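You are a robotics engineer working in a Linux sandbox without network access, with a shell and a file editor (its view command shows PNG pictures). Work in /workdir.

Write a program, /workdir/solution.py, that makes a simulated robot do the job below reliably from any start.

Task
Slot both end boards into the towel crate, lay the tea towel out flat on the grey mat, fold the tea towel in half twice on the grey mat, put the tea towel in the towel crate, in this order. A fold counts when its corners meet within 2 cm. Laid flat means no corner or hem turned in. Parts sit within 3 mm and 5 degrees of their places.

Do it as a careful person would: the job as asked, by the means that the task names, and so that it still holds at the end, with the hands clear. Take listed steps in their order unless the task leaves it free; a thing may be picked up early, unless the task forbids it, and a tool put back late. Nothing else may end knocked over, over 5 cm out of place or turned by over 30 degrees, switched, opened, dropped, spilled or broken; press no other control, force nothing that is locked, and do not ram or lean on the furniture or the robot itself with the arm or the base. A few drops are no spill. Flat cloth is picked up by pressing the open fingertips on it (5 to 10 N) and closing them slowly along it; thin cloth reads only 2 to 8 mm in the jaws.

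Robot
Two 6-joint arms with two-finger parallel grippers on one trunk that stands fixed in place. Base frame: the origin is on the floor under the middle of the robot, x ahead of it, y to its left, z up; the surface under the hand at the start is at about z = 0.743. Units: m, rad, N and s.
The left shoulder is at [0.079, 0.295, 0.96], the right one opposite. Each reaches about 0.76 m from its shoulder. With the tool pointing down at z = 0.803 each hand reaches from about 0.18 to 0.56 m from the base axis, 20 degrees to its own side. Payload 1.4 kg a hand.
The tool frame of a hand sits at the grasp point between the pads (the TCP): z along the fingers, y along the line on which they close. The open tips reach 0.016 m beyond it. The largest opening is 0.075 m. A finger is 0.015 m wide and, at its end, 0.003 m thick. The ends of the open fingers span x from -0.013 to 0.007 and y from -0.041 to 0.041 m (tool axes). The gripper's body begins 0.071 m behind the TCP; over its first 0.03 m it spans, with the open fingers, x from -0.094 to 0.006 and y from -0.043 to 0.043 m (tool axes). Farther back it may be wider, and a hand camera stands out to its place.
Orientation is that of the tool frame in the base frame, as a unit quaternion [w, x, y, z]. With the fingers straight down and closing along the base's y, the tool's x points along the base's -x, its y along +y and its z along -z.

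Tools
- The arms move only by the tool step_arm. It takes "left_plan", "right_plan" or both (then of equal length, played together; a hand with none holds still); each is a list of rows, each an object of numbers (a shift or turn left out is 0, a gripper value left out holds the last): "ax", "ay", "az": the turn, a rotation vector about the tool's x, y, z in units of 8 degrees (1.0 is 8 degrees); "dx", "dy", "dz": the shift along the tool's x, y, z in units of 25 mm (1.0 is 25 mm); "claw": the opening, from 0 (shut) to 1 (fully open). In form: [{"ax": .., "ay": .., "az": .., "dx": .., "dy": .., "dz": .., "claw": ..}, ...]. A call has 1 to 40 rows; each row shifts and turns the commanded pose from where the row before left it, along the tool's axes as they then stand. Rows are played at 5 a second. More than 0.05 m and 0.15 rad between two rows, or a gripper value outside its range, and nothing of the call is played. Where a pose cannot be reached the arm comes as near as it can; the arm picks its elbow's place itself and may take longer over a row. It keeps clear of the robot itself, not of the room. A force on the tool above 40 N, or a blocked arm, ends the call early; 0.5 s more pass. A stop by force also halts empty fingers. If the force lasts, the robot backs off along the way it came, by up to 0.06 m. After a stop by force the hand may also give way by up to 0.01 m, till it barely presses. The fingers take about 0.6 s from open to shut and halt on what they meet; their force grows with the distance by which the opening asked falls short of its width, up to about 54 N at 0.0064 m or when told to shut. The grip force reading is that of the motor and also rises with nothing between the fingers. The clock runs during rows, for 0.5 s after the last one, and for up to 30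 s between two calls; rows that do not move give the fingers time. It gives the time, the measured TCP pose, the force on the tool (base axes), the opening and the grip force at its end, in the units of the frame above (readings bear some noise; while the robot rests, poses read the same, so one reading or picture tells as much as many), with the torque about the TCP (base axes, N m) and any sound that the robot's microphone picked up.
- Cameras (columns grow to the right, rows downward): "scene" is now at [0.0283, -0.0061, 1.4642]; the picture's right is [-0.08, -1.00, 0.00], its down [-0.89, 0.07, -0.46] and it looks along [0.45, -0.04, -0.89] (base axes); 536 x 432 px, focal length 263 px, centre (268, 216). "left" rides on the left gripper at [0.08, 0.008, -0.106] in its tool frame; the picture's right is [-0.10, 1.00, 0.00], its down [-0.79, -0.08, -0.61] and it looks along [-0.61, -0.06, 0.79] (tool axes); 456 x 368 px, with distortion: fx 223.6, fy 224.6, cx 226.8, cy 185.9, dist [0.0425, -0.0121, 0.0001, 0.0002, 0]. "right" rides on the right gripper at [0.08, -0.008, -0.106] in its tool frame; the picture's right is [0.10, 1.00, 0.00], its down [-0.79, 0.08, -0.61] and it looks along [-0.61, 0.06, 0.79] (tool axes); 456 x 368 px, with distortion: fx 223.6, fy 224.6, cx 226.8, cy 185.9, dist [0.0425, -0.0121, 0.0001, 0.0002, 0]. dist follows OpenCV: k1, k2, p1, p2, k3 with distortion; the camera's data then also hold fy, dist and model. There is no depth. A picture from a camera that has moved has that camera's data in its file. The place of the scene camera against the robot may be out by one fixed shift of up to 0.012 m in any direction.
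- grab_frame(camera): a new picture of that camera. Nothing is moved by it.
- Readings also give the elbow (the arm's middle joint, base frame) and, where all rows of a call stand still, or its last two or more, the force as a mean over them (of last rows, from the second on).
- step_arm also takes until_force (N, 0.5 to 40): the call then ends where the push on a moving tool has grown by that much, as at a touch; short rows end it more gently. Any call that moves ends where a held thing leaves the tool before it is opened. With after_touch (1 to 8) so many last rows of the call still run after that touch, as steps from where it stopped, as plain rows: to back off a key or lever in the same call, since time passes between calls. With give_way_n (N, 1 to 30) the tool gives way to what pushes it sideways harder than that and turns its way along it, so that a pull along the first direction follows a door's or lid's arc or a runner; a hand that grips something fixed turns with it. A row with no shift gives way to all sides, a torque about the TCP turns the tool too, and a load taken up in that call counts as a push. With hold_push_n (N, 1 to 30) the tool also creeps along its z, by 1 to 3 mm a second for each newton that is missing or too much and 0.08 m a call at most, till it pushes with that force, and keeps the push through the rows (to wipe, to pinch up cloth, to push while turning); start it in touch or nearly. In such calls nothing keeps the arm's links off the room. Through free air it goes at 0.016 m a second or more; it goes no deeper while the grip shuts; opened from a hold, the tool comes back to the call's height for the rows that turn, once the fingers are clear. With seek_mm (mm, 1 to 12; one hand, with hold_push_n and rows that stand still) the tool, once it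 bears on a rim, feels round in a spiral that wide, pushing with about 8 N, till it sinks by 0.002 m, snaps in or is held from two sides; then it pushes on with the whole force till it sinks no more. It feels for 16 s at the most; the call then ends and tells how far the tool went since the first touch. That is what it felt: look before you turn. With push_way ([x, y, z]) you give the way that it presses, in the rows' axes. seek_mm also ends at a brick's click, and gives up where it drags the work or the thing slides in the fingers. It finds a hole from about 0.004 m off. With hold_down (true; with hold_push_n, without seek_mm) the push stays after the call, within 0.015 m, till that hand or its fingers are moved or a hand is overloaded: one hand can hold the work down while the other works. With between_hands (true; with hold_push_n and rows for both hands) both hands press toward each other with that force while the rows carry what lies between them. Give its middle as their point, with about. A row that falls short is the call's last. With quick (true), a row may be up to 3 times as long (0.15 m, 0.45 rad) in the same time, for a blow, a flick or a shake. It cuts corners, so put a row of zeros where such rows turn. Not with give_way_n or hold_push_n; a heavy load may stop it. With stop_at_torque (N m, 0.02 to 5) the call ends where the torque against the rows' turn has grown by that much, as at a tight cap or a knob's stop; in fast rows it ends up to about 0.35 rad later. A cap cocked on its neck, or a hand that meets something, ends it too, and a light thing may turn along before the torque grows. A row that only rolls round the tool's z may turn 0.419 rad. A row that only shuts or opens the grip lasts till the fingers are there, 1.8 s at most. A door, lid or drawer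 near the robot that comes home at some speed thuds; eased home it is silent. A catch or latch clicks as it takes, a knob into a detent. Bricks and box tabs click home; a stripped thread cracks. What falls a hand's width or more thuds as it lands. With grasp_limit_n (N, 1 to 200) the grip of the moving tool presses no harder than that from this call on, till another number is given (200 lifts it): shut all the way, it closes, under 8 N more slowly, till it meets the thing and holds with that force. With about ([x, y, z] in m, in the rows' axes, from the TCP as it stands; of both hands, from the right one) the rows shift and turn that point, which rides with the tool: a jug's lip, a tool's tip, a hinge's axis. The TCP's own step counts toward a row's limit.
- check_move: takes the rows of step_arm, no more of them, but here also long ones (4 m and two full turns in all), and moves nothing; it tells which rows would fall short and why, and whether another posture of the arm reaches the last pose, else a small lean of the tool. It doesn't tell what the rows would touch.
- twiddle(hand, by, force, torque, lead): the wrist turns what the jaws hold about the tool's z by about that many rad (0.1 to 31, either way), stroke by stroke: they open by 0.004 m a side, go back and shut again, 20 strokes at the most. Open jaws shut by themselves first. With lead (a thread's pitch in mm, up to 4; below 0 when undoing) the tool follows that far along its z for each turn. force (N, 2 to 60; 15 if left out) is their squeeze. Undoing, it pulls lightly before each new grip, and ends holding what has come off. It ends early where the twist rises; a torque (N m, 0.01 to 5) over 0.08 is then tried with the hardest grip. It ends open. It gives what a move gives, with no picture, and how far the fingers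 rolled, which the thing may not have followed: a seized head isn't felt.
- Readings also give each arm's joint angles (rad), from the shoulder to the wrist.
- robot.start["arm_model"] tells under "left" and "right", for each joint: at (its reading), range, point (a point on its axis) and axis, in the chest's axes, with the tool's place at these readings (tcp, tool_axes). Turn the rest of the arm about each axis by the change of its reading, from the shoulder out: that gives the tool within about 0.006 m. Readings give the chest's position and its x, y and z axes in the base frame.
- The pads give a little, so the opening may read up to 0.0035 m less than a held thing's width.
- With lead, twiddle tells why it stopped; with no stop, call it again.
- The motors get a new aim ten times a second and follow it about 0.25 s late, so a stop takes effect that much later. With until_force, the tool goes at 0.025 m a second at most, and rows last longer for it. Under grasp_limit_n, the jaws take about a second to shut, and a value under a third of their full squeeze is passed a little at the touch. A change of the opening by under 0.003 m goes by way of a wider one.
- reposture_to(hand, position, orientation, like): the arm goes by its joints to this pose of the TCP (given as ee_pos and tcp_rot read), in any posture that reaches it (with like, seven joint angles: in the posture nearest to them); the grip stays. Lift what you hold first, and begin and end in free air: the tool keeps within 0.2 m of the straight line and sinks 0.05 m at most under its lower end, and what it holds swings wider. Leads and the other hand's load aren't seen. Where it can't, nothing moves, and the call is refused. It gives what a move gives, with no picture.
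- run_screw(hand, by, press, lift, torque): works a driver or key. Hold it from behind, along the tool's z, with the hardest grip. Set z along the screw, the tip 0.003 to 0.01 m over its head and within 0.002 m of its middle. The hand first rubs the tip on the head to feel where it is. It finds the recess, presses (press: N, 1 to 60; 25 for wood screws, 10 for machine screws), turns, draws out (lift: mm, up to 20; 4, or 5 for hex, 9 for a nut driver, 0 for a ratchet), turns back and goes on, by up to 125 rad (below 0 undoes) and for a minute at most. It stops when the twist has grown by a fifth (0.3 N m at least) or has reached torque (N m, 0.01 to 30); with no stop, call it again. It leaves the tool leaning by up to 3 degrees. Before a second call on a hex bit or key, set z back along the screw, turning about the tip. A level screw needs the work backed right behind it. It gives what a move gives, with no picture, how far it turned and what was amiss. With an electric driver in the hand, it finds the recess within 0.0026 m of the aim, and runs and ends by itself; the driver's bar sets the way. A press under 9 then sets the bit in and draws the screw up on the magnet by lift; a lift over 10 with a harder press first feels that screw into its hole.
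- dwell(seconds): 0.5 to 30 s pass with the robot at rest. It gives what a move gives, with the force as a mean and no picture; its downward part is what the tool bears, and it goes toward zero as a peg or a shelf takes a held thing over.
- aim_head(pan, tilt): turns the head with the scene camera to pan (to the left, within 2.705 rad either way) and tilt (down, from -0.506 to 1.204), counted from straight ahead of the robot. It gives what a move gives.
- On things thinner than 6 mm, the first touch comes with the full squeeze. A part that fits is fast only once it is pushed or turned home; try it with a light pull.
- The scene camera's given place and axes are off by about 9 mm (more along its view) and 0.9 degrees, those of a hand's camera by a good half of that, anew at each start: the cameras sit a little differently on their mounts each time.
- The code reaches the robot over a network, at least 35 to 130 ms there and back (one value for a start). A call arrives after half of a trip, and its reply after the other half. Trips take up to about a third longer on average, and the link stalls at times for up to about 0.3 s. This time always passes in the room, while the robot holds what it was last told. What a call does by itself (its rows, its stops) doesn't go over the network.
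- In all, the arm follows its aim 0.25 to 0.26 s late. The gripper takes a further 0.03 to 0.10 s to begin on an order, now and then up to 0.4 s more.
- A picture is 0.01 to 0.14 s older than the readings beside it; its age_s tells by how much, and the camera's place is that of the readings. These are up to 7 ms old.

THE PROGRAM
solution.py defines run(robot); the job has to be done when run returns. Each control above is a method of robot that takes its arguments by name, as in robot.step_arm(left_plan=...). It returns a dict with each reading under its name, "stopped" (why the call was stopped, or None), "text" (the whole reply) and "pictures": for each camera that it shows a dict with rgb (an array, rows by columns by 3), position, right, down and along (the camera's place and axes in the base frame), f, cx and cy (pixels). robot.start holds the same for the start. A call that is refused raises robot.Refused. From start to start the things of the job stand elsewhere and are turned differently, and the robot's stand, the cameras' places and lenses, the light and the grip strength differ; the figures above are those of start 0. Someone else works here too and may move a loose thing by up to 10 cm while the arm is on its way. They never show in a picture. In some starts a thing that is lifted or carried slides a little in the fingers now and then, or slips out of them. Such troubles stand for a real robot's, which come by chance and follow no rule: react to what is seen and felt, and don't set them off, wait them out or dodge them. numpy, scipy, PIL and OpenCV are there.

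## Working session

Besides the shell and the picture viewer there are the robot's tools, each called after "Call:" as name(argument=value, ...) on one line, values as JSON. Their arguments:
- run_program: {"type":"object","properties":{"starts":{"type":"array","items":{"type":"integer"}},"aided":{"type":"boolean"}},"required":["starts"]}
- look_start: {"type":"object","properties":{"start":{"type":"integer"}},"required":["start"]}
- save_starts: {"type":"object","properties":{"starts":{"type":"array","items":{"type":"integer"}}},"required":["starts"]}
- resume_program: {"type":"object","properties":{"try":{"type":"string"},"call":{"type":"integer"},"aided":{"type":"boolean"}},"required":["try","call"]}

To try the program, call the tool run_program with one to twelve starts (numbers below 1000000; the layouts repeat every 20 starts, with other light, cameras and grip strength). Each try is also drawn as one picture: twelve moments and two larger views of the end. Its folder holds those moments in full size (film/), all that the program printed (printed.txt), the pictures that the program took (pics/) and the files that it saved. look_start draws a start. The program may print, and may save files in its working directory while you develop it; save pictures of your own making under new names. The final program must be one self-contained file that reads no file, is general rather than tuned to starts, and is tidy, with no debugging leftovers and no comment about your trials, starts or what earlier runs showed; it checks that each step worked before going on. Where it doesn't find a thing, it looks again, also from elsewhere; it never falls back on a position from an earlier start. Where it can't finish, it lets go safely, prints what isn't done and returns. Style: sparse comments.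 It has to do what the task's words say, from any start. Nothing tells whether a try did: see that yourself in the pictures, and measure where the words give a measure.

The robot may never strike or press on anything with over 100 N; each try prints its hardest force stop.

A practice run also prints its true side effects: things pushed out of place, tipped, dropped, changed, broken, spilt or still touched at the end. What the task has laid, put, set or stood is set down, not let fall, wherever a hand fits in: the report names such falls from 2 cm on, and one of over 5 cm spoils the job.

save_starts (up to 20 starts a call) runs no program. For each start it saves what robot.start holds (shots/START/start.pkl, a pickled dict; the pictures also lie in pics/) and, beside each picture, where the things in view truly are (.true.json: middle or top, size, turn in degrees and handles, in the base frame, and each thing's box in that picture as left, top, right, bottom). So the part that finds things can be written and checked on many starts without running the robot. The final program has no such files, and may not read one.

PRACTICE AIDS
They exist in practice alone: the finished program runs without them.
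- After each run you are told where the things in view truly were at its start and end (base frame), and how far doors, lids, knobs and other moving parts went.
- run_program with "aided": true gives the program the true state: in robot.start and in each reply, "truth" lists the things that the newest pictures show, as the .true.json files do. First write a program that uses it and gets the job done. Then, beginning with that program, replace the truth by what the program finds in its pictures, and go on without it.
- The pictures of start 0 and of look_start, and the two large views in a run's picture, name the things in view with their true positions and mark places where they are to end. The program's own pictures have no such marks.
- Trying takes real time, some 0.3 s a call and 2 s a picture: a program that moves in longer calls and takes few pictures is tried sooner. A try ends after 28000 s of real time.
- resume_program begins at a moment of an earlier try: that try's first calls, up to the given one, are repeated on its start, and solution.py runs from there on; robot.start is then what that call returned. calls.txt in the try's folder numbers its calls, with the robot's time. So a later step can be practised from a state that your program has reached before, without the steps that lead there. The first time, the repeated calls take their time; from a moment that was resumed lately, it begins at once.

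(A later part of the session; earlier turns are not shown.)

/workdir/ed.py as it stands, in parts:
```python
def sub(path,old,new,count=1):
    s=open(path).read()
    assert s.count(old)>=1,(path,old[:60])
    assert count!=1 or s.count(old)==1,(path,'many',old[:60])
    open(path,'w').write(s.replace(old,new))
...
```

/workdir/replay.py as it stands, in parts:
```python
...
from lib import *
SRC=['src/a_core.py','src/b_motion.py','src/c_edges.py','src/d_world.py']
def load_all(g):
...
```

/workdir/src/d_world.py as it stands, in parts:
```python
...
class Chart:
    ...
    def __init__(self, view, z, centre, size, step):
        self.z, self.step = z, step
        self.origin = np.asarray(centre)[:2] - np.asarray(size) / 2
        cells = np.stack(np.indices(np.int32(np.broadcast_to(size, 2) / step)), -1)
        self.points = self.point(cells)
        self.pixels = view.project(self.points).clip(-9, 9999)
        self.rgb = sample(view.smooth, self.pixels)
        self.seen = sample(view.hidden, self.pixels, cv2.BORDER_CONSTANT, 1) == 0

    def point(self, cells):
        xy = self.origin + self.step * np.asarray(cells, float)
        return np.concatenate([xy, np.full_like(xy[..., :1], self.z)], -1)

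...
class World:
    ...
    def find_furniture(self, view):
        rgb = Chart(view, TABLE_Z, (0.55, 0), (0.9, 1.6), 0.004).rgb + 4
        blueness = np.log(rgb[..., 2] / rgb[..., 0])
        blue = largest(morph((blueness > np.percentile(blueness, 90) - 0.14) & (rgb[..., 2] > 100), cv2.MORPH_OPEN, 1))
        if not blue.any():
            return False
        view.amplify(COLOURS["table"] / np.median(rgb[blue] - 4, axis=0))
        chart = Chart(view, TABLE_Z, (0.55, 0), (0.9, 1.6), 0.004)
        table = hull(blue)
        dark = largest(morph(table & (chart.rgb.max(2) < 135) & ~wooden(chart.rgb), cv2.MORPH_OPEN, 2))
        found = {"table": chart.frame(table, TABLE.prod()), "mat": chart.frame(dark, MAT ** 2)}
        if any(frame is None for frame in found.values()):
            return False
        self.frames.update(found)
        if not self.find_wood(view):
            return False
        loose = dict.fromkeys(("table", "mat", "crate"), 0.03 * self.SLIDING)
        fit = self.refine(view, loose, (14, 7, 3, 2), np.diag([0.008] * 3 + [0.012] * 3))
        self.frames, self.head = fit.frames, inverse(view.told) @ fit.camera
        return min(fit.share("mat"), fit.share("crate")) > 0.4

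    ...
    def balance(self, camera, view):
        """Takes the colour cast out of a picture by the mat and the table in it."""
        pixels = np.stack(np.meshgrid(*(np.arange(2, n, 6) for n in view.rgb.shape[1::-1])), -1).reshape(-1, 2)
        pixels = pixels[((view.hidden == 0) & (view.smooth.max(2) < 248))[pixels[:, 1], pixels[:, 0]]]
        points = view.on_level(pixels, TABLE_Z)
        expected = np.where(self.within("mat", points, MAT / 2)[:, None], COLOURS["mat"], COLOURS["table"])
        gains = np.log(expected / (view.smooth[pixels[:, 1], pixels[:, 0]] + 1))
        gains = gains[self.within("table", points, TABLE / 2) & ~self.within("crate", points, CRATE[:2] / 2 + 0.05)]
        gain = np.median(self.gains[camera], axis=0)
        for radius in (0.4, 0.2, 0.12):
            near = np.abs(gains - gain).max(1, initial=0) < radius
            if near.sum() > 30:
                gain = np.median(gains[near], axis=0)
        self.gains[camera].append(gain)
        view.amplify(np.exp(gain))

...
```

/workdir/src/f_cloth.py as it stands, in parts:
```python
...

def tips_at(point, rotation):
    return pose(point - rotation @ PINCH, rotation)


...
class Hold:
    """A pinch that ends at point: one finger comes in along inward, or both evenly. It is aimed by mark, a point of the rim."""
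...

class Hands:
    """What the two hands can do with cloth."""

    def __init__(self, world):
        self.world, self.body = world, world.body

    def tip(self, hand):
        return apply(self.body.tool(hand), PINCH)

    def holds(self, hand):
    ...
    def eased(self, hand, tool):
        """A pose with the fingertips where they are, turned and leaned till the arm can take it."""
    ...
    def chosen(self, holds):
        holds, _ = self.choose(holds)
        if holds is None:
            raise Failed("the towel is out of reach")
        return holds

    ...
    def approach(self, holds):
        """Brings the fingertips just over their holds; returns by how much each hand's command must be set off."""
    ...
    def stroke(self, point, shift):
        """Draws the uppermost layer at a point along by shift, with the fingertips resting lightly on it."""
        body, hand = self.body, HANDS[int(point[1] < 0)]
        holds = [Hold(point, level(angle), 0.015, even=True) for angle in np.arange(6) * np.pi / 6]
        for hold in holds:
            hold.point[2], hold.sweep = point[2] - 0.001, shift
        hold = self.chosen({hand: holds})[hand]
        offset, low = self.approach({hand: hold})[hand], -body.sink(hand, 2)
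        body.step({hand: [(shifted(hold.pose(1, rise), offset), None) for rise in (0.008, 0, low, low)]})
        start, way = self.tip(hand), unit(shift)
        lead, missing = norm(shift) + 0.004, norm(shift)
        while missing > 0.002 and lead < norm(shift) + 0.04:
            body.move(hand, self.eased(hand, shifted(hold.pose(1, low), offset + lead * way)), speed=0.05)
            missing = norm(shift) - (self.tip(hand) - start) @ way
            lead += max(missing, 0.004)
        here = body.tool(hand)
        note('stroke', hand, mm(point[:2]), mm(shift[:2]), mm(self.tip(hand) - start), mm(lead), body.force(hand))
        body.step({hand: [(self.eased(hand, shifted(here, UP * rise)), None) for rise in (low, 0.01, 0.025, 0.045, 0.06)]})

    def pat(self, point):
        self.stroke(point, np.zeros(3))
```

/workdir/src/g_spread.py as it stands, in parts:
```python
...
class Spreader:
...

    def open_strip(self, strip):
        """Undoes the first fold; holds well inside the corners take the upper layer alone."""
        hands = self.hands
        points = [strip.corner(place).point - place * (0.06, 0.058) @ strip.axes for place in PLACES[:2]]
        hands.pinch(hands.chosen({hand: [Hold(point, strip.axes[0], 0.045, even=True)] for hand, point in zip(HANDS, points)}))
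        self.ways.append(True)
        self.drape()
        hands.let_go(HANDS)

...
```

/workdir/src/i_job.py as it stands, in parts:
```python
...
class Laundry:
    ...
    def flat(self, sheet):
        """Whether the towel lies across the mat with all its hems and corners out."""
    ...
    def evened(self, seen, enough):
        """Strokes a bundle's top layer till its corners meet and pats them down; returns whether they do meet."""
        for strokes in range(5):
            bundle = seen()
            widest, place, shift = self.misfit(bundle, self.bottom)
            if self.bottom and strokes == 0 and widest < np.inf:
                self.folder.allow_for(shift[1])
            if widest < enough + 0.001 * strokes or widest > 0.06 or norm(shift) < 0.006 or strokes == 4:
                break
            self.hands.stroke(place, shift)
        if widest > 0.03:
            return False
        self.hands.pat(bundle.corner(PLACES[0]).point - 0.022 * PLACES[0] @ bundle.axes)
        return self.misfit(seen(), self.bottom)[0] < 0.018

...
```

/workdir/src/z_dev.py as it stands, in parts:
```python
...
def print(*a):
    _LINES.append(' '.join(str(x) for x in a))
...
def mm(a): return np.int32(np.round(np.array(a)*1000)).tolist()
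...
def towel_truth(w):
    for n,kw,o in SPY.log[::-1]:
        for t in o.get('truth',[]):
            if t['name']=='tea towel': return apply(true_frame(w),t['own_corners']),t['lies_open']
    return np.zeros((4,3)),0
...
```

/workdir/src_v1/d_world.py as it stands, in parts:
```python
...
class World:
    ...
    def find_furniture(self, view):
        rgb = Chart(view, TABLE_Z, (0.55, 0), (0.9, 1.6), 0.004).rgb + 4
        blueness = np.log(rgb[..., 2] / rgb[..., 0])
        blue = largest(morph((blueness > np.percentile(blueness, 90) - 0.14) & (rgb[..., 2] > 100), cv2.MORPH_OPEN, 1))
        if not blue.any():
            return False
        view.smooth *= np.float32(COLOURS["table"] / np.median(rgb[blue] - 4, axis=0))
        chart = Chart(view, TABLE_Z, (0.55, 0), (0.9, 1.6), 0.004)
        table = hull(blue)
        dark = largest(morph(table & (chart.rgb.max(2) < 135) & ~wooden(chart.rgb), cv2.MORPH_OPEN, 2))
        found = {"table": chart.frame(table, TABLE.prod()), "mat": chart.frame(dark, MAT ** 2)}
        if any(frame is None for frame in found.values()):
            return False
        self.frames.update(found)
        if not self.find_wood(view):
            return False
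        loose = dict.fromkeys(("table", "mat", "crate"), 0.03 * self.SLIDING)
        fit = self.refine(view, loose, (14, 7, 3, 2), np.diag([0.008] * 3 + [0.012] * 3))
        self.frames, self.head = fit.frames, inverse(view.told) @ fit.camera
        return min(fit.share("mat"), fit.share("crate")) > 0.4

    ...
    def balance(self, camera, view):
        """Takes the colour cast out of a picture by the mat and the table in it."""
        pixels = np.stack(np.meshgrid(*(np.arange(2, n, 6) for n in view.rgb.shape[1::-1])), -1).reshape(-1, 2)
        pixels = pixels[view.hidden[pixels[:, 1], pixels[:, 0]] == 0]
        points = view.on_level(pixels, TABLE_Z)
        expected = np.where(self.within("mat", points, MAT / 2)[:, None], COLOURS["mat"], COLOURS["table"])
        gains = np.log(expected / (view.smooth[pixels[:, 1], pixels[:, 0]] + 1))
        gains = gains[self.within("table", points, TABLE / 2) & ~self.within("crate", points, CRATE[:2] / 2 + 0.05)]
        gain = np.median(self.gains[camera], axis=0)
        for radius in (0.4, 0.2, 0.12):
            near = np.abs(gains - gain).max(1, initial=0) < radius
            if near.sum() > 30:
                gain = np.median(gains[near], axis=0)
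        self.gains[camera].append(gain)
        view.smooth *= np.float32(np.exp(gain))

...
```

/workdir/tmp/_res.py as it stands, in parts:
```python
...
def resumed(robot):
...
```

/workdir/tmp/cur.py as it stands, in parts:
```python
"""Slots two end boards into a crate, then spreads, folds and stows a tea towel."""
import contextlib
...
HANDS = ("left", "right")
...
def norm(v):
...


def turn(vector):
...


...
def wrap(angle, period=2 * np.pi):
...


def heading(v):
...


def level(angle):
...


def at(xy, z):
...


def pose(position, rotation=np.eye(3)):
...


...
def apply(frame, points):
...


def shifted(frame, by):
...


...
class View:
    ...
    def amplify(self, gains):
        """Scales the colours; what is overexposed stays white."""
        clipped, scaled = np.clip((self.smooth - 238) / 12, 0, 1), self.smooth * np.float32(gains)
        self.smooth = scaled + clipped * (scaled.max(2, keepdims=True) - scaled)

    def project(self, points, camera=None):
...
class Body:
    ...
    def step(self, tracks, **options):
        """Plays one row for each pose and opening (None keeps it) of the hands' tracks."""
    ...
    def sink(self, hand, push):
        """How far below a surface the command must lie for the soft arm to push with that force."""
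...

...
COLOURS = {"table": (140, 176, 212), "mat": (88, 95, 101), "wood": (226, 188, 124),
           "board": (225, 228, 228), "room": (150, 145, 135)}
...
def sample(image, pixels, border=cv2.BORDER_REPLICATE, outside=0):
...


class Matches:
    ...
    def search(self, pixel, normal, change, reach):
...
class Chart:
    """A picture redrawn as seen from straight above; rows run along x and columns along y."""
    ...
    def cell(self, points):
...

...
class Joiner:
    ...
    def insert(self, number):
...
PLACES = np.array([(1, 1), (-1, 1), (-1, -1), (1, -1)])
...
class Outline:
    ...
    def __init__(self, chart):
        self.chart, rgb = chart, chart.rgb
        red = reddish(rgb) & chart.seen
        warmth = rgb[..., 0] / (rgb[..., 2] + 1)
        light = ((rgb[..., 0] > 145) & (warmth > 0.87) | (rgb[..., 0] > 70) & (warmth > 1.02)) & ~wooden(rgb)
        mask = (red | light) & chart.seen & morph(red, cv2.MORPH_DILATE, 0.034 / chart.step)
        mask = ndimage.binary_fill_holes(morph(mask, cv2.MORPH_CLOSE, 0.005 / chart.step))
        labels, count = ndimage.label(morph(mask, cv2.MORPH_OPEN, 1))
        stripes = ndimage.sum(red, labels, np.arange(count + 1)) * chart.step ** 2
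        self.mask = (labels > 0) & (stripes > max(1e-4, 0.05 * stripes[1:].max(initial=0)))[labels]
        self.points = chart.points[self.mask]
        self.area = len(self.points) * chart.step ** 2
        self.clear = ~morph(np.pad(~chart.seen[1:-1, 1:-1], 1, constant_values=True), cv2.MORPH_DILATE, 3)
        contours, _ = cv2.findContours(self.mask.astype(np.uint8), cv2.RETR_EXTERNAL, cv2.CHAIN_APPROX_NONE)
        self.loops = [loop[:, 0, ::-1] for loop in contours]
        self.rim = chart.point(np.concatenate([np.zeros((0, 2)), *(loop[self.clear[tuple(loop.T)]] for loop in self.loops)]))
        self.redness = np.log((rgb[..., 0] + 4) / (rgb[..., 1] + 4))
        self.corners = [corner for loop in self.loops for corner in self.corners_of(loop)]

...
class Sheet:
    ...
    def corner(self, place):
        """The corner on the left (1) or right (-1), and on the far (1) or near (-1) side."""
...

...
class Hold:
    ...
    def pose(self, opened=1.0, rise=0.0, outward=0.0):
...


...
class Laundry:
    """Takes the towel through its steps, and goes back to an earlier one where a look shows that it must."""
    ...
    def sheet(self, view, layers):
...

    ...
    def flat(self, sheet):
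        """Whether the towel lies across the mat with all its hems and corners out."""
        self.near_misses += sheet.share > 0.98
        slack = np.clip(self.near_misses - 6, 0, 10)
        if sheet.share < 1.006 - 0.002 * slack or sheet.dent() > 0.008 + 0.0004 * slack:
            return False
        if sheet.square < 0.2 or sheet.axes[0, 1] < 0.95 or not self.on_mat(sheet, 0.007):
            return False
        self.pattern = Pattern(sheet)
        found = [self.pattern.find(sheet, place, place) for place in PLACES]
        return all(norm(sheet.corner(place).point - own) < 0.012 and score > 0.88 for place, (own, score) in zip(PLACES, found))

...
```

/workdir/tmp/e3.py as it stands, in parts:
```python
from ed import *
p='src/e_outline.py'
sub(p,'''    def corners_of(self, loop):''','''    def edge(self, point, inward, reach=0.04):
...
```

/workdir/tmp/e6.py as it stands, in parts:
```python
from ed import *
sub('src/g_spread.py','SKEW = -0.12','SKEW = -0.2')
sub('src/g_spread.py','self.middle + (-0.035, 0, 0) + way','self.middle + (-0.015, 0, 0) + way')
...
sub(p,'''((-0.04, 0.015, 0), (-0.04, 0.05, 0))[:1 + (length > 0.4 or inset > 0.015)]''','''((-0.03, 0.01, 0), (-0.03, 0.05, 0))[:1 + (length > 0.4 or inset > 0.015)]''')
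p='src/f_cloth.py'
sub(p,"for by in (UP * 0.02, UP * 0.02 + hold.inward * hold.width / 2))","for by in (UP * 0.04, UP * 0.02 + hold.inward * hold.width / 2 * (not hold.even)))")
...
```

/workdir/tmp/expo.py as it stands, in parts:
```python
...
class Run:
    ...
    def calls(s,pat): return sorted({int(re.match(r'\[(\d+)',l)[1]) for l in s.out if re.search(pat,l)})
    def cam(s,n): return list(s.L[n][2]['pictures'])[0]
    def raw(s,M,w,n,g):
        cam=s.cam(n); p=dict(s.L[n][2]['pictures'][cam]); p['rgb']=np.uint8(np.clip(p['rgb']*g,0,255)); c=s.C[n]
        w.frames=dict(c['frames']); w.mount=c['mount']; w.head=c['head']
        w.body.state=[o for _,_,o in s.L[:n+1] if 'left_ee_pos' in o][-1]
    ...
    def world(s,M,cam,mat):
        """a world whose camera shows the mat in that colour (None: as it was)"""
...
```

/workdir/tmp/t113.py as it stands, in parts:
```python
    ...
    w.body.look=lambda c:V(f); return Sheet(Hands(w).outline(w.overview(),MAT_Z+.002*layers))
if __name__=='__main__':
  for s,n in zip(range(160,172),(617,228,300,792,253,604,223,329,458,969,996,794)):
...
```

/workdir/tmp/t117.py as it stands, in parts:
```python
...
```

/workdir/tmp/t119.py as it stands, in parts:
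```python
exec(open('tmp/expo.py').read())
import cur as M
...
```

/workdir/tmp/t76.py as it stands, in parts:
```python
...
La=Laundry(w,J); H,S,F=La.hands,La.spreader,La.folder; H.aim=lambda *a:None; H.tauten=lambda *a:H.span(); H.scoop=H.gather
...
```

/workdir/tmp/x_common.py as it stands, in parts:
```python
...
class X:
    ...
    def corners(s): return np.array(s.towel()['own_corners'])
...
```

View /workdir/tmp/v.png

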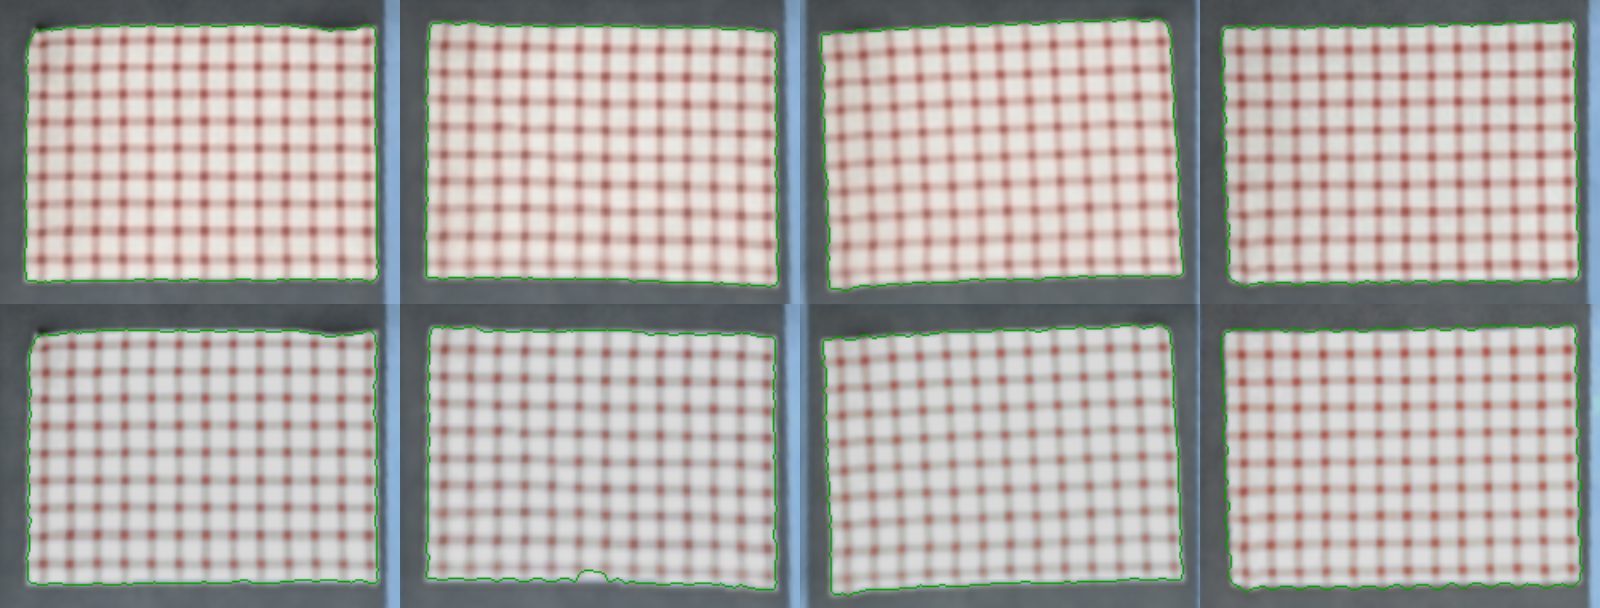

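```bash
cd /workdir; cat > tmp/e.py <<'E'
from ed import *
sub('src/a_core.py','''        clipped, scaled = np.clip((self.smooth - 238) / 12, 0, 1), self.smooth * np.float32(gains)
        self.smooth = scaled + clipped * (scaled.max(2, keepdims=True) - scaled)
''','''        clipped = np.clip((self.smooth - 232) / 18, 0, 1)
        self.smooth *= np.float32(gains + clipped * (gains.max() - gains))
''')
sub('src/i_job.py','sheet.square < 0.2 or','sheet.square < 0.1 or')
sub('src/i_job.py','''        return all(norm(sheet.corner(place).point - own) < 0.012 and score > 0.88 for place, (own, score) in zip(PLACES, found))''','''        return all(norm(sheet.corner(place).point - own) < 0.012 and score > 0.88 - 0.003 * slack
                   for place, (own, score) in zip(PLACES, found))''')
E
python3 -c "import sys;sys.path.insert(0,'.');exec(open('tmp/e.py').read())"; python3 final.py tmp/cur.py >/dev/null; python3 tmp/t117.py > tmp/o1.txt & python3 tmp/t119.py; wait; grep -E "^(175|183)" tmp/o1.txt
```

```text
176 None [1.06 1.05 1.04] 1.009 2/0.97/0.7 3/0.97/0.8 1/0.94/0.5 4/0.97/0.5 | 2/0.98/0.7 2/0.97/0.9
176 (113, 113, 110) [0.79 0.85 0.92] 1.001 2/0.86/0.8 1/0.93/0.9 3/0.80/0.6 1/0.90/0.3 | 2/0.92/0.8 3/0.92/0.9
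176 (125, 125, 122) [0.72 0.79 0.86] 0.990 30/0.95/1.0 2/0.93/0.8 3/0.89/0.6 2/0.95/0.6 | 3/0.96/0.9 0/0.96/0.9
175 None [1.   1.04 1.06] 1.011 2/0.95/0.7 1/0.95/0.9 2/0.97/0.8 4/0.97/0.9 | 3/0.95/0.9 1/0.96/0.9
175 (113, 113, 110) [0.79 0.85 0.93] 1.000 2/0.78/0.8 1/0.80/1.0 5/0.91/0.8 3/0.90/0.8 | 2/0.79/0.9 3/0.83/0.9
175 (125, 125, 122) [0.73 0.79 0.87] 0.988 0/0.89/0.8 2/0.91/0.9 2/0.92/0.8 3/0.90/0.8 | 3/0.84/0.9 2/0.94/0.8
183 None [0.96 0.97 1.02] 1.022 5/0.96/0.7 1/0.95/0.5 6/0.96/0.8 1/0.98/0.3 | 4/0.95/0.9 0/0.97/0.8
183 (113, 113, 110) [0.79 0.85 0.93] 1.016 4/0.82/0.7 1/0.81/0.6 7/0.85/0.7 1/0.93/0.3 | 5/0.85/0.9 1/0.85/0.8
183 (125, 125, 122) [0.72 0.79 0.86] 1.008 3/0.94/0.9 0/0.91/0.6 6/0.92/0.5 2/0.98/0.5 | 4/0.95/0.9 2/0.92/1.0
174 None [0.94 1.09 1.23] 1.029 2/0.71/0.8 5/0.93/0.2 6/0.97/0.4 1/0.96/0.6 | 2/0.85/0.7 2/0.96/0.8
174 (113, 113, 110) [0.78 0.84 0.91] 1.022 2/0.92/0.8 5/0.86/0.3 8/0.87/0.3 2/0.97/0.9 | 1/0.92/0.8 3/0.92/0.4
174 (125, 125, 122) [0.77 0.81 0.87] 1.036 2/0.96/0.7 5/0.90/0.2 3/0.96/0.6 2/0.98/0.6 | 3/0.96/0.9 2/0.92/0.7
175 cur 5(216,161) 5(214,163) 3(214,163) | 7(218,161) inf(260,214) 6(214,163) | 6(218,161) inf(214,166) 6(214,163) | 5(216,161) 5(214,163) 6(214,163)
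183 cur 8(220,163) 9(221,163) 7(222,163) | 11(220,164) 9(221,163) 7(222,163) | 11(220,164) 9(221,164) 7(222,163) | 8(220,163) 9(221,163) 7(222,163)
```

```bash
cd /workdir; cat > tmp/summ.py <<'E'
import sys,glob,re
for f in sorted(glob.glob(f'runs/{sys.argv[1]}_*/out.txt')):
    o=[]; k=0
    for l in open(f):
        if ' look ' in l: k+=1
        elif 'FLAT' in l: o.append(f'\n    {k}L F'+l.split()[-1]); k=0
        elif ' strip ' in l: o.append('S'+'/'.join(str(round((int(a)**2+int(b)**2)**.5)) for a,b in re.findall(r'true \[(-?\d+), (-?\d+)',l)))
        elif re.search('bundle . 0',l): o.append('mc'[int(l.split()[3])-2]+':'.join(l.split()[-2:])); n=l.split()[0][1:]
        elif 'UNDO' in l or 'OPEN' in l: o.append(l.split()[2]+l.split()[0])
        elif 'DONE' in l: o.append('DONE'+l.split()[0])
        elif 'failed' in l: o.append('<'+l.split()[0][1:]+l.split('failed')[1].strip('\n')[:60]+'>')
    print(f[-11:-8],*o,f'{k}L')
E
python3 tmp/summ.py 104 | grep -v ^177
```

```text
172 
    6L F0.99 S8/22 OPEN[275 13L
173 
    5L F1.0 S3/2 m16:19 m13:15 m13:14 c32:32 c9:10 c8:10 DONE[297 UNDO[299 
    4L F1.0 S5/1 m8:9 m8:9 c38:38 c15:16 c18:18 c13:13 c12:12 DONE[514 0L
174 
    7L F1.0 S2/4 m15:18 m15:18 c29:31 c12:20 c9:17 c7:14 DONE[337 UNDO[339 
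    6L F1.0 S5/3 OPEN[508 
    2L F1.0 0L
175 
    4L F1.0 S5/2 m13:14 m13:14 c30:31 c9:17 c11:17 c9:13 DONE[281 UNDO[283 
    4L F1.0 S2/20 OPEN[405 
    2L F1.0 S5/2 m13:14 m12:14 c4:9 c4:9 DONE[511 0L
176 
    4L F1.0 OPEN[217 
    2L F1.0 S5/4 m11:11 m12:12 c3:6 c4:6 DONE[327 UNDO[329 
    3L F1.0 S1/6 m34:34 m19:23 m17:27 m11:15 c27:28 c5:10 c5:10 DONE[507 0L
178 <121 stopped in row 6 (right hand): the held thing left the tool> <130 the first board has slipped out of the hand> <222 the towel is no longer where it was seen> 
    10L F1.0 S4/5 m10:10 m6:7 m6:7 c21:22 c14:15 c4:6 c3:5 DONE[456 0L
179 
    5L F1.0 S15/4 OPEN[226 
    3L F1.0 S2/9 OPEN[300 
    2L F0.98 S4/3 m34:38 m17:23 m15:17 c19:22 c15:18 c9:20 c13:19 DONE[433 0L
180 
    5L F1.0 S11/5 OPEN[235 
    2L F1.0 OPEN[281 
    2L F1.0 S9/9 m17:22 m13:16 m24:28 m32:32 m60:61 UNDO[382 
    6L F1.0 S4/3 m16:16 m17:17 m17:17 0L
181 <31 stopped in row 8 (left hand): the held thing left the tool;> <128 the second board has slipped out of the hand> <139 stopped in row 16 (left hand): the held thing left the tool> <362 stopped in row 21 (right hand): the held thing left the too> 
    11L F1.0 S11/22 OPEN[417 <421 stopped in row 6 (left hand): the held thing left the tool;> 
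    3L F0.99 S8/13 m47:49 m63:63 m57:57 m14:15 UNDO[523 3L
182 <134 the first board does not find its slots> 
    7L F1.0 S6/4 m15:18 m15:18 c55:61 UNDO[380 <397 left hand out of reach, approached as far as the arm can: r> <420 stopped in row 7 (left hand): the held thing left the tool;> 
    7L F0.99 0L
183 <30 the second board has slipped out of the hand> <40 stopped in row 6 (left hand): the held thing left the tool;> <63 the first board has slipped out of the hand> <72 the right hand has missed the second board> <104 stopped in row 6 (right hand): the held thing left the tool> <215 the right hand cannot reach [ 0.18 -0.27  1.05]> 
    7L F1.0 S26/5 m26:26 m26:26 c27:28 c7:16 c10:17 c9:13 DONE[424 0L
```

```bash
cd /workdir; cp src_v1/a_core.py src/a_core.py; cat > tmp/e.py <<'E'
from ed import *
sub('src/d_world.py','view.amplify(np.exp(gain))','view.smooth *= np.float32(np.exp(gain))')
sub('src/d_world.py','''view.amplify(COLOURS["table"] / np.median(rgb[blue] - 4, axis=0))''','''view.smooth *= np.float32(COLOURS["table"] / np.median(rgb[blue] - 4, axis=0))''')
sub('src/d_world.py','''        self.rgb = sample(view.smooth, self.pixels)
''','''        self.rgb = sample(view.smooth, self.pixels)
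        self.glare = sample(view.rgb, self.pixels).min(2) > 235
''')
sub('src/e_outline.py','(red | light) & chart.seen','(red | light | chart.glare) & chart.seen')
E
python3 -c "import sys;sys.path.insert(0,'.');exec(open('tmp/e.py').read())"; python3 final.py tmp/cur.py >/dev/null; python3 tmp/t117.py > tmp/o1.txt & python3 tmp/t119.py | grep -v None; wait; grep -E "^(175|183)" tmp/o1.txt; grep -E " strip |bundle 2|STATE 1" runs/104_start183/out.txt; grep -h " strip " runs/104_*/out.txt runs/099_*/out.txt | tr '|' '\n' | grep -oE "true.*" | awk -F'[][,]' '{d=sqrt($2*$2+$3*$3); if(d>8.5) print int(d), $0}' | sort -n
```

```text
176 (113, 113, 110) [0.79 0.85 0.92] 1.001 4/0.98/0.8 2/0.98/0.9 4/0.94/0.6 1/0.97/0.6 | 1/0.97/0.9 2/0.98/0.8
176 (125, 125, 122) [0.72 0.79 0.86] 0.992 9/0.93/0.9 2/0.97/0.9 3/0.95/0.5 2/0.95/0.7 | 2/0.95/0.9 1/0.97/0.9
175 (113, 113, 110) [0.79 0.85 0.93] 1.000 3/0.96/0.8 1/0.96/1.0 4/0.98/0.8 2/0.98/0.8 | 2/0.96/0.9 1/0.97/0.9
175 (125, 125, 122) [0.73 0.79 0.87] 0.986 4/0.94/0.7 4/0.96/0.8 2/0.98/0.8 5/0.96/0.7 | 3/0.94/0.9 2/0.97/0.9
183 (113, 113, 110) [0.79 0.85 0.93] 1.016 3/0.97/0.7 0/0.96/0.6 7/0.96/0.7 1/0.98/0.3 | 4/0.96/0.9 0/0.98/0.8
183 (125, 125, 122) [0.72 0.79 0.86] 1.007 2/0.95/0.9 3/0.95/0.5 6/0.96/0.5 2/0.96/0.5 | 4/0.95/0.9 1/0.97/1.0
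174 (113, 113, 110) [0.78 0.84 0.91] 1.022 2/0.96/0.8 5/0.93/0.3 6/0.97/0.3 2/0.98/0.9 | 1/0.96/0.8 3/0.96/0.6
174 (125, 125, 122) [0.77 0.81 0.87] 1.036 3/0.93/0.7 5/0.94/0.2 3/0.97/0.6 2/0.96/0.6 | 3/0.94/0.9 2/0.96/0.7
175 cur 5(216,161) 5(214,163) 3(214,163) | 4(218,161) inf(214,172) 5(214,163) | 3(218,161) inf(214,172) 5(214,163) | 5(216,161) 5(214,163) 6(214,163)
183 cur 8(220,163) 9(221,163) 7(222,163) | 11(220,164) 5(221,163) 7(222,163) | 11(220,164) 9(221,164) 7(222,163) | 8(220,163) 9(221,163) 7(222,163)
[350 719s] STATE 1 0.53 [439, 443, 169, 161] lt,rt,rb-lb [[21, 16], [-415, 17], [-419, 21]] gaps [27, 5, 440]
[350 719s] strip true [-21, -16] seen [1, -4] 0.97 B 164 q 0.9 | true [4, 3] seen [1, 0] 0.97 B 166 q 0.8 |
[372 759s] bundle 2 0 top [0, -10] 0.97 out [0, -8] err [2, 4] lt,rt,rb [[20, 17], [18, 14], [17, 11]] spread 26 26
[372 759s] bundle 2 1 top [-3, -4] 0.96 out [-1, 0] [225, 171]
[378 771s] bundle 2 0 top [-1, -10] 0.97 out [0, -10] err [1, 4] lt,rt,rb [[20, 17], [18, 14], [18, 11]] spread 26 26
[378 771s] bundle 2 1 top [-3, -4] 0.96 out [-1, -2] [225, 172]
9 true [-7, -6] seen [0, 0] 0.97 B 152 q 0.7 
9 true [5, -8] seen [4, 0] 0.98 B 154 q 0.7 
9 true [7, -6] seen [10, -5] 0.97 B 156 q 0.4 
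10 true [6, -9] seen [4, -5] 0.98 B 154 q 0.3 
11 true [-11, -2] seen [0, -2] 0.96 B 159 q 0.8 
12 true [10, -8] seen [5, 0] 0.95 B 154 q 0.5 
13 true [12, 7] seen [2, -2] 0.97 B 163 q 0.7 
14 true [11, 10] seen [9, -5] 0.92 B 159 q 0.9 
17 true [14, 10] seen [2, -4] 0.96 B 165 q 0.8 
19 true [-19, -6] seen [2, -1] 0.94 B 166 q 0.8 
22 true [13, -18] seen [-1, -4] 0.95 B 157 q 0.0 
22 true [18, 13] seen [-3, 1] 0.97 B 167 q 0.4 
26 true [-21, -16] seen [1, -4] 0.97 B 164 q 0.9 
```

```bash
cd /workdir; cat > tmp/t120.py <<'E'
exec(open('tmp/expo.py').read())
import cur as M
def truth(R,w,n):
    m=w.frames['mat']; h=M.heading(m[:3,0]); T=m@M.pose([0,0,0],M.turn(M.UP*(M.wrap(h,np.pi/2)-h)))@M.pose([-.445,.07,-.74])
    for _,_,o in R.L[n::-1]:
        for t in o.get('truth',[]):
            if t['name']=='tea towel': return M.apply(T,t['own_corners'])
def tile(R,w,n,z,c,size=.2,step=.0006,lab=''):
    ch=M.Chart(w.at(n),M.MAT_Z+z,c,size,step); im=np.uint8(ch.rgb.clip(0,255))[...,::-1].copy()
    for p in truth(R,w,n): cv2.circle(im,np.int32(ch.cell(p))[::-1].tolist(),3,(255,0,0),1)
    im=im[::-1,::-1].copy(); cv2.putText(im,f'{R.name[-3:]} {n} {lab}',(2,12),0,.4,(0,255,255),1); return im
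if __name__=='__main__':
    ims=[]
    for name in ('104_start183','099_start152'):
        R=Run(name); w=R.world(M,'scene',None); La=M.Laundry(w); n0,n1,n2=R.calls('FLAT')[-1],R.calls(' strip ')[-1],R.calls('bundle 2')[-1]
        for n in (n0,n1,n2):
            sh=La.sheet(w.at(n),2); ims.append(tile(R,w,n,.004,sh.corner(M.PLACES[0]).point-(.06,.06,0))); print(np.int32(truth(R,w,n)*1000).tolist())
    cv2.imwrite('tmp/v.png',np.vstack([np.hstack(ims[:3]),np.hstack(ims[3:])]))
E
./py tmp/t120.py
```

```text
[[239, -293, 745], [551, -279, 752], [534, 157, 747], [223, 137, 754]]
[[535, -259, 744], [531, -256, 756], [447, 171, 748], [435, 147, 744]]
[[442, 168, 755], [445, 169, 749], [447, 171, 748], [435, 148, 744]]
[[287, -281, 744], [599, -264, 753], [584, 169, 747], [267, 155, 744]]
[[549, -257, 744], [547, -255, 754], [462, 171, 747], [459, 171, 744]]
[[460, 171, 757], [441, 170, 746], [462, 171, 747], [459, 171, 744]]
```

View /workdir/tmp/v.png

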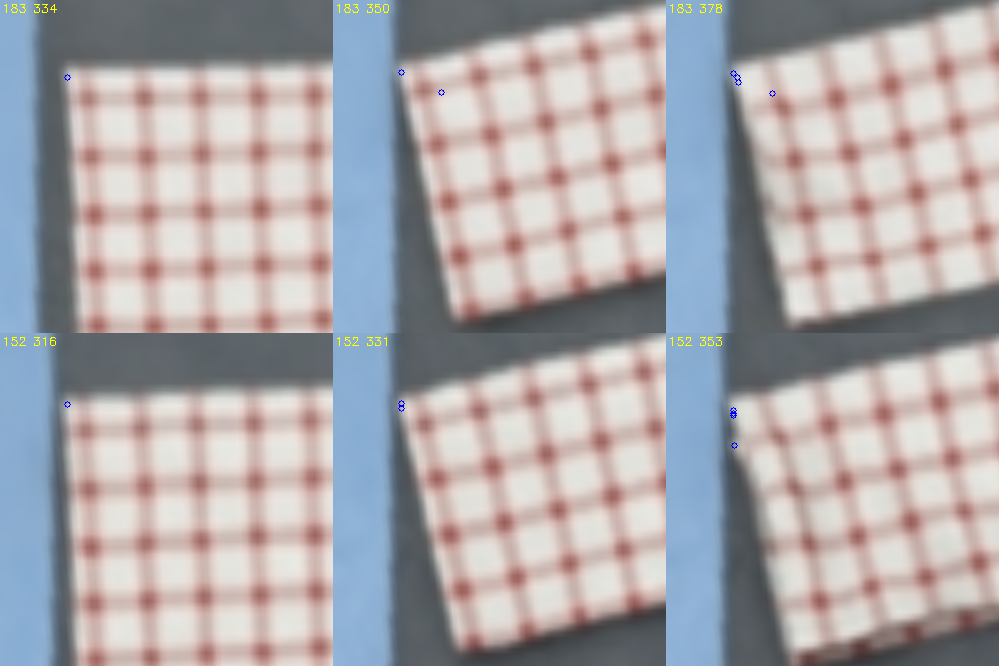

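```bash
cd /workdir; cat > tmp/t121.py <<'E'
__name__='x'; exec(open('tmp/t120.py').read())
rows=[]
for d in sorted(glob.glob('runs/104_*')+glob.glob('runs/099_*')):
    R=Run(d[5:]); 
    if not R.calls('FLAT'): continue
    w=R.world(M,'scene',None)
    for n0 in R.calls('FLAT'):
        n1=[n for n in R.calls('STATE 1') if n>n0]
        if not n1: continue
        c=truth(R,w,n0); idx=[int((c[:,:2]@p[::-1]).argmax()) for p in M.PLACES]; c=c[idx]; s=truth(R,w,n1[0])[idx]
        tw=[l for l in R.out if ' relay ' in l and int(l.split()[0][1:])<n0][-1].split()[-1][0]
        for t,b,nm in ((0,3,'L'),(1,2,'R')):
            rows.append((round(1000*M.norm((s[t]-s[b])[:2])),d[-3:],n1[0],nm,tw,'flat z far/near',round(1000*c[t,2]-744),round(1000*c[b,2]-744),'len',round(1000*M.norm((c[t]-c[b])[:2])),'strip z',round(1000*s[t,2]-744),round(1000*s[b,2]-744)))
rows.sort()
for r in rows:
    if r[0]>8 or r[7]>4: print(*r)
print(len(rows),'far raised',[(r[0],r[6]) for r in rows if r[6]>4])
E
./py tmp/t121.py
```

```text
1 176 425 L F flat z far/near 0 13 len 310 strip z 3 1
2 157 236 R 2 flat z far/near 0 5 len 316 strip z 2 0
2 179 300 L T flat z far/near 2 12 len 310 strip z 8 0
3 174 508 R T flat z far/near 1 9 len 313 strip z 5 0
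5 176 270 L F flat z far/near 1 5 len 315 strip z 6 0
5 180 281 L F flat z far/near 2 9 len 312 strip z 1 0
7 182 326 L T flat z far/near 0 7 len 313 strip z 2 0
9 179 300 R T flat z far/near 0 1 len 315 strip z 0 0
9 180 327 L F flat z far/near 0 1 len 314 strip z 1 0
9 180 327 R F flat z far/near 0 0 len 316 strip z 1 0
11 180 235 L T flat z far/near 0 0 len 316 strip z 1 0
11 181 417 L T flat z far/near 0 0 len 317 strip z 0 0
13 151 359 R 2 flat z far/near 18 1 len 307 strip z 20 0
13 181 480 R T flat z far/near 0 0 len 317 strip z 2 0
14 159 379 L 2 flat z far/near 0 0 len 316 strip z 1 1
15 179 226 L T flat z far/near 0 0 len 308 strip z 2 0
17 157 496 R 2 flat z far/near 21 0 len 307 strip z 22 4
18 176 217 R F flat z far/near 15 3 len 314 strip z 20 0
20 175 405 R F flat z far/near 0 12 len 312 strip z 19 15
22 172 275 R T flat z far/near 17 2 len 306 strip z 19 0
22 181 417 R T flat z far/near 0 0 len 316 strip z 1 3
27 183 350 L F flat z far/near 3 10 len 312 strip z 4 0
34 159 379 R 2 flat z far/near 1 2 len 314 strip z 0 0
80 far raised [(2, 7), (3, 9), (4, 15), (4, 6), (5, 8), (6, 16), (13, 18), (17, 21), (18, 15), (22, 17)]
```

```bash
cd /workdir; grep -h FLAT runs/104_start176/out.txt runs/104_start172/out.txt; cat > tmp/e.py <<'E'
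from ed import *
sub('src/f_cloth.py','''    def pat(self, point):
        self.stroke(point, np.zeros(3))
''','''    def pat(self, corners, inside):
        """Wipes out toward each hand's corner, just above the cloth, and presses it down that far inside."""
        body, holds, tracks = self.body, {}, {}
        for hand, corner in corners.items():
            start = corner.point + (inside + 0.025) * corner.inward
            holds[hand] = [Touch(start, heading(corner.inward) + eighth * np.pi / 4, -0.025 * corner.inward, 0.0) for eighth in range(4)]
        holds = self.chosen(holds)
        for hand, offset in self.approach(holds).items():
            low = -body.sink(hand, 4)
            steps = [(0, 0.007), (0.33, 0.005), (0.67, 0.005), *((1, rise) for rise in (0.004, 0, low / 2, low, low, 0, 0.02, 0.04, 0.06))]
            tracks[hand] = [(self.eased(hand, shifted(holds[hand].pose(1, rise), offset + share * holds[hand].sweep)), None)
                            for share, rise in steps]
        body.step(tracks)
''')
sub('src/f_cloth.py','''        holds = [Hold(point, level(angle), 0.015, even=True) for angle in np.arange(6) * np.pi / 6]
        for hold in holds:
            hold.point[2], hold.sweep = point[2] - 0.001, shift
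        hold = self.chosen({hand: holds})[hand]
''','''        hold = self.chosen({hand: [Touch(point, angle, shift, 0.015) for angle in np.arange(6) * np.pi / 6]})[hand]
''')
sub('src/f_cloth.py','''class Hands:
''','''class Touch(Hold):
    """Fingertips that are set on the cloth at a point, and from there sweep on."""

    def __init__(self, point, angle, sweep, width):
        super().__init__(point, level(angle), width, even=True)
        self.point[2], self.sweep = point[2] - 0.001, sweep


class Hands:
''')
sub('src/i_job.py','''        self.hands.pat(bundle.corner(PLACES[0]).point - 0.022 * PLACES[0] @ bundle.axes)
''','''        corner = bundle.corner(PLACES[0])
        self.hands.pat({nearer_hand(corner.point): corner}, 0.028)
''')
sub('src/f_cloth.py','HANDS[int(point[1] < 0)]','nearer_hand(point)')
sub('src/g_spread.py','HANDS[int(point[1] < 0)]','nearer_hand(point)')
sub('src/f_cloth.py','''def tips_at(''','''def nearer_hand(point):
    return HANDS[int(point[1] < 0)]


def tips_at(''')
sub('src/g_spread.py','''    def open_strip(self, strip):''','''    def pat_corners(self, sheet):
        """A corner that stands up would be turned in, unseen, by the folds."""
        for hem in (PLACES[:2], PLACES[:1:-1]):
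            self.hands.pat(dict(zip(HANDS, map(sheet.corner, hem))), PAT)

    def open_strip(self, strip):''')
E
python3 -c "import sys;sys.path.insert(0,'.');exec(open('tmp/e.py').read())"
cat > tmp/x21.py <<'E'

PAT=0.02
def run(robot):
    global PAT
    b,w=resumed(robot); La=Laundry(w); H=La.hands; S=La.spreader
    def look():
        sh=La.sheet(La.look(),1); r=La.flat(sh); print('!',[l for l in _LINES if ' look ' in l][-1],r,mm(towel_truth(w)[0])); return sh
    sh=look()
    for PAT in (0.02,0.012):
        S.pat_corners(sh); sh=look()
E
sed -i "s/^H.pat.*/PAT=.02; b.park(); S.pat_corners(fo((0,.01),(.308,.438))); b.park(); S.pat_corners(fo((-.05,-.02),(.308,.438))); b.park(); H.pat({'left':B.corner(PLACES[0])},.028); b.park(); H.pat({'right':C.corner(PLACES[0])},.028); print('pat ok')/" tmp/t78.py; ./mkall tmp/x10.py; timeout 300 ./py tmp/t78.py 018_start1 | tail -8
```

```text
[199 369s] FLAT 1.0
[253 496s] FLAT 1.0
[410 811s] FLAT 1.0
[258 473s] FLAT 0.99
lags [0, 0]
again
strip
stow
  tight stow <module> right [ 0.408 -0.563  0.779] [ 0.422  0.151 -0.001]
  tight stow <module> right [ 0.408 -0.558  0.779] [ 0.436  0.151 -0.001]
[-1.     -0.0044  0.    ]
pat ok
```

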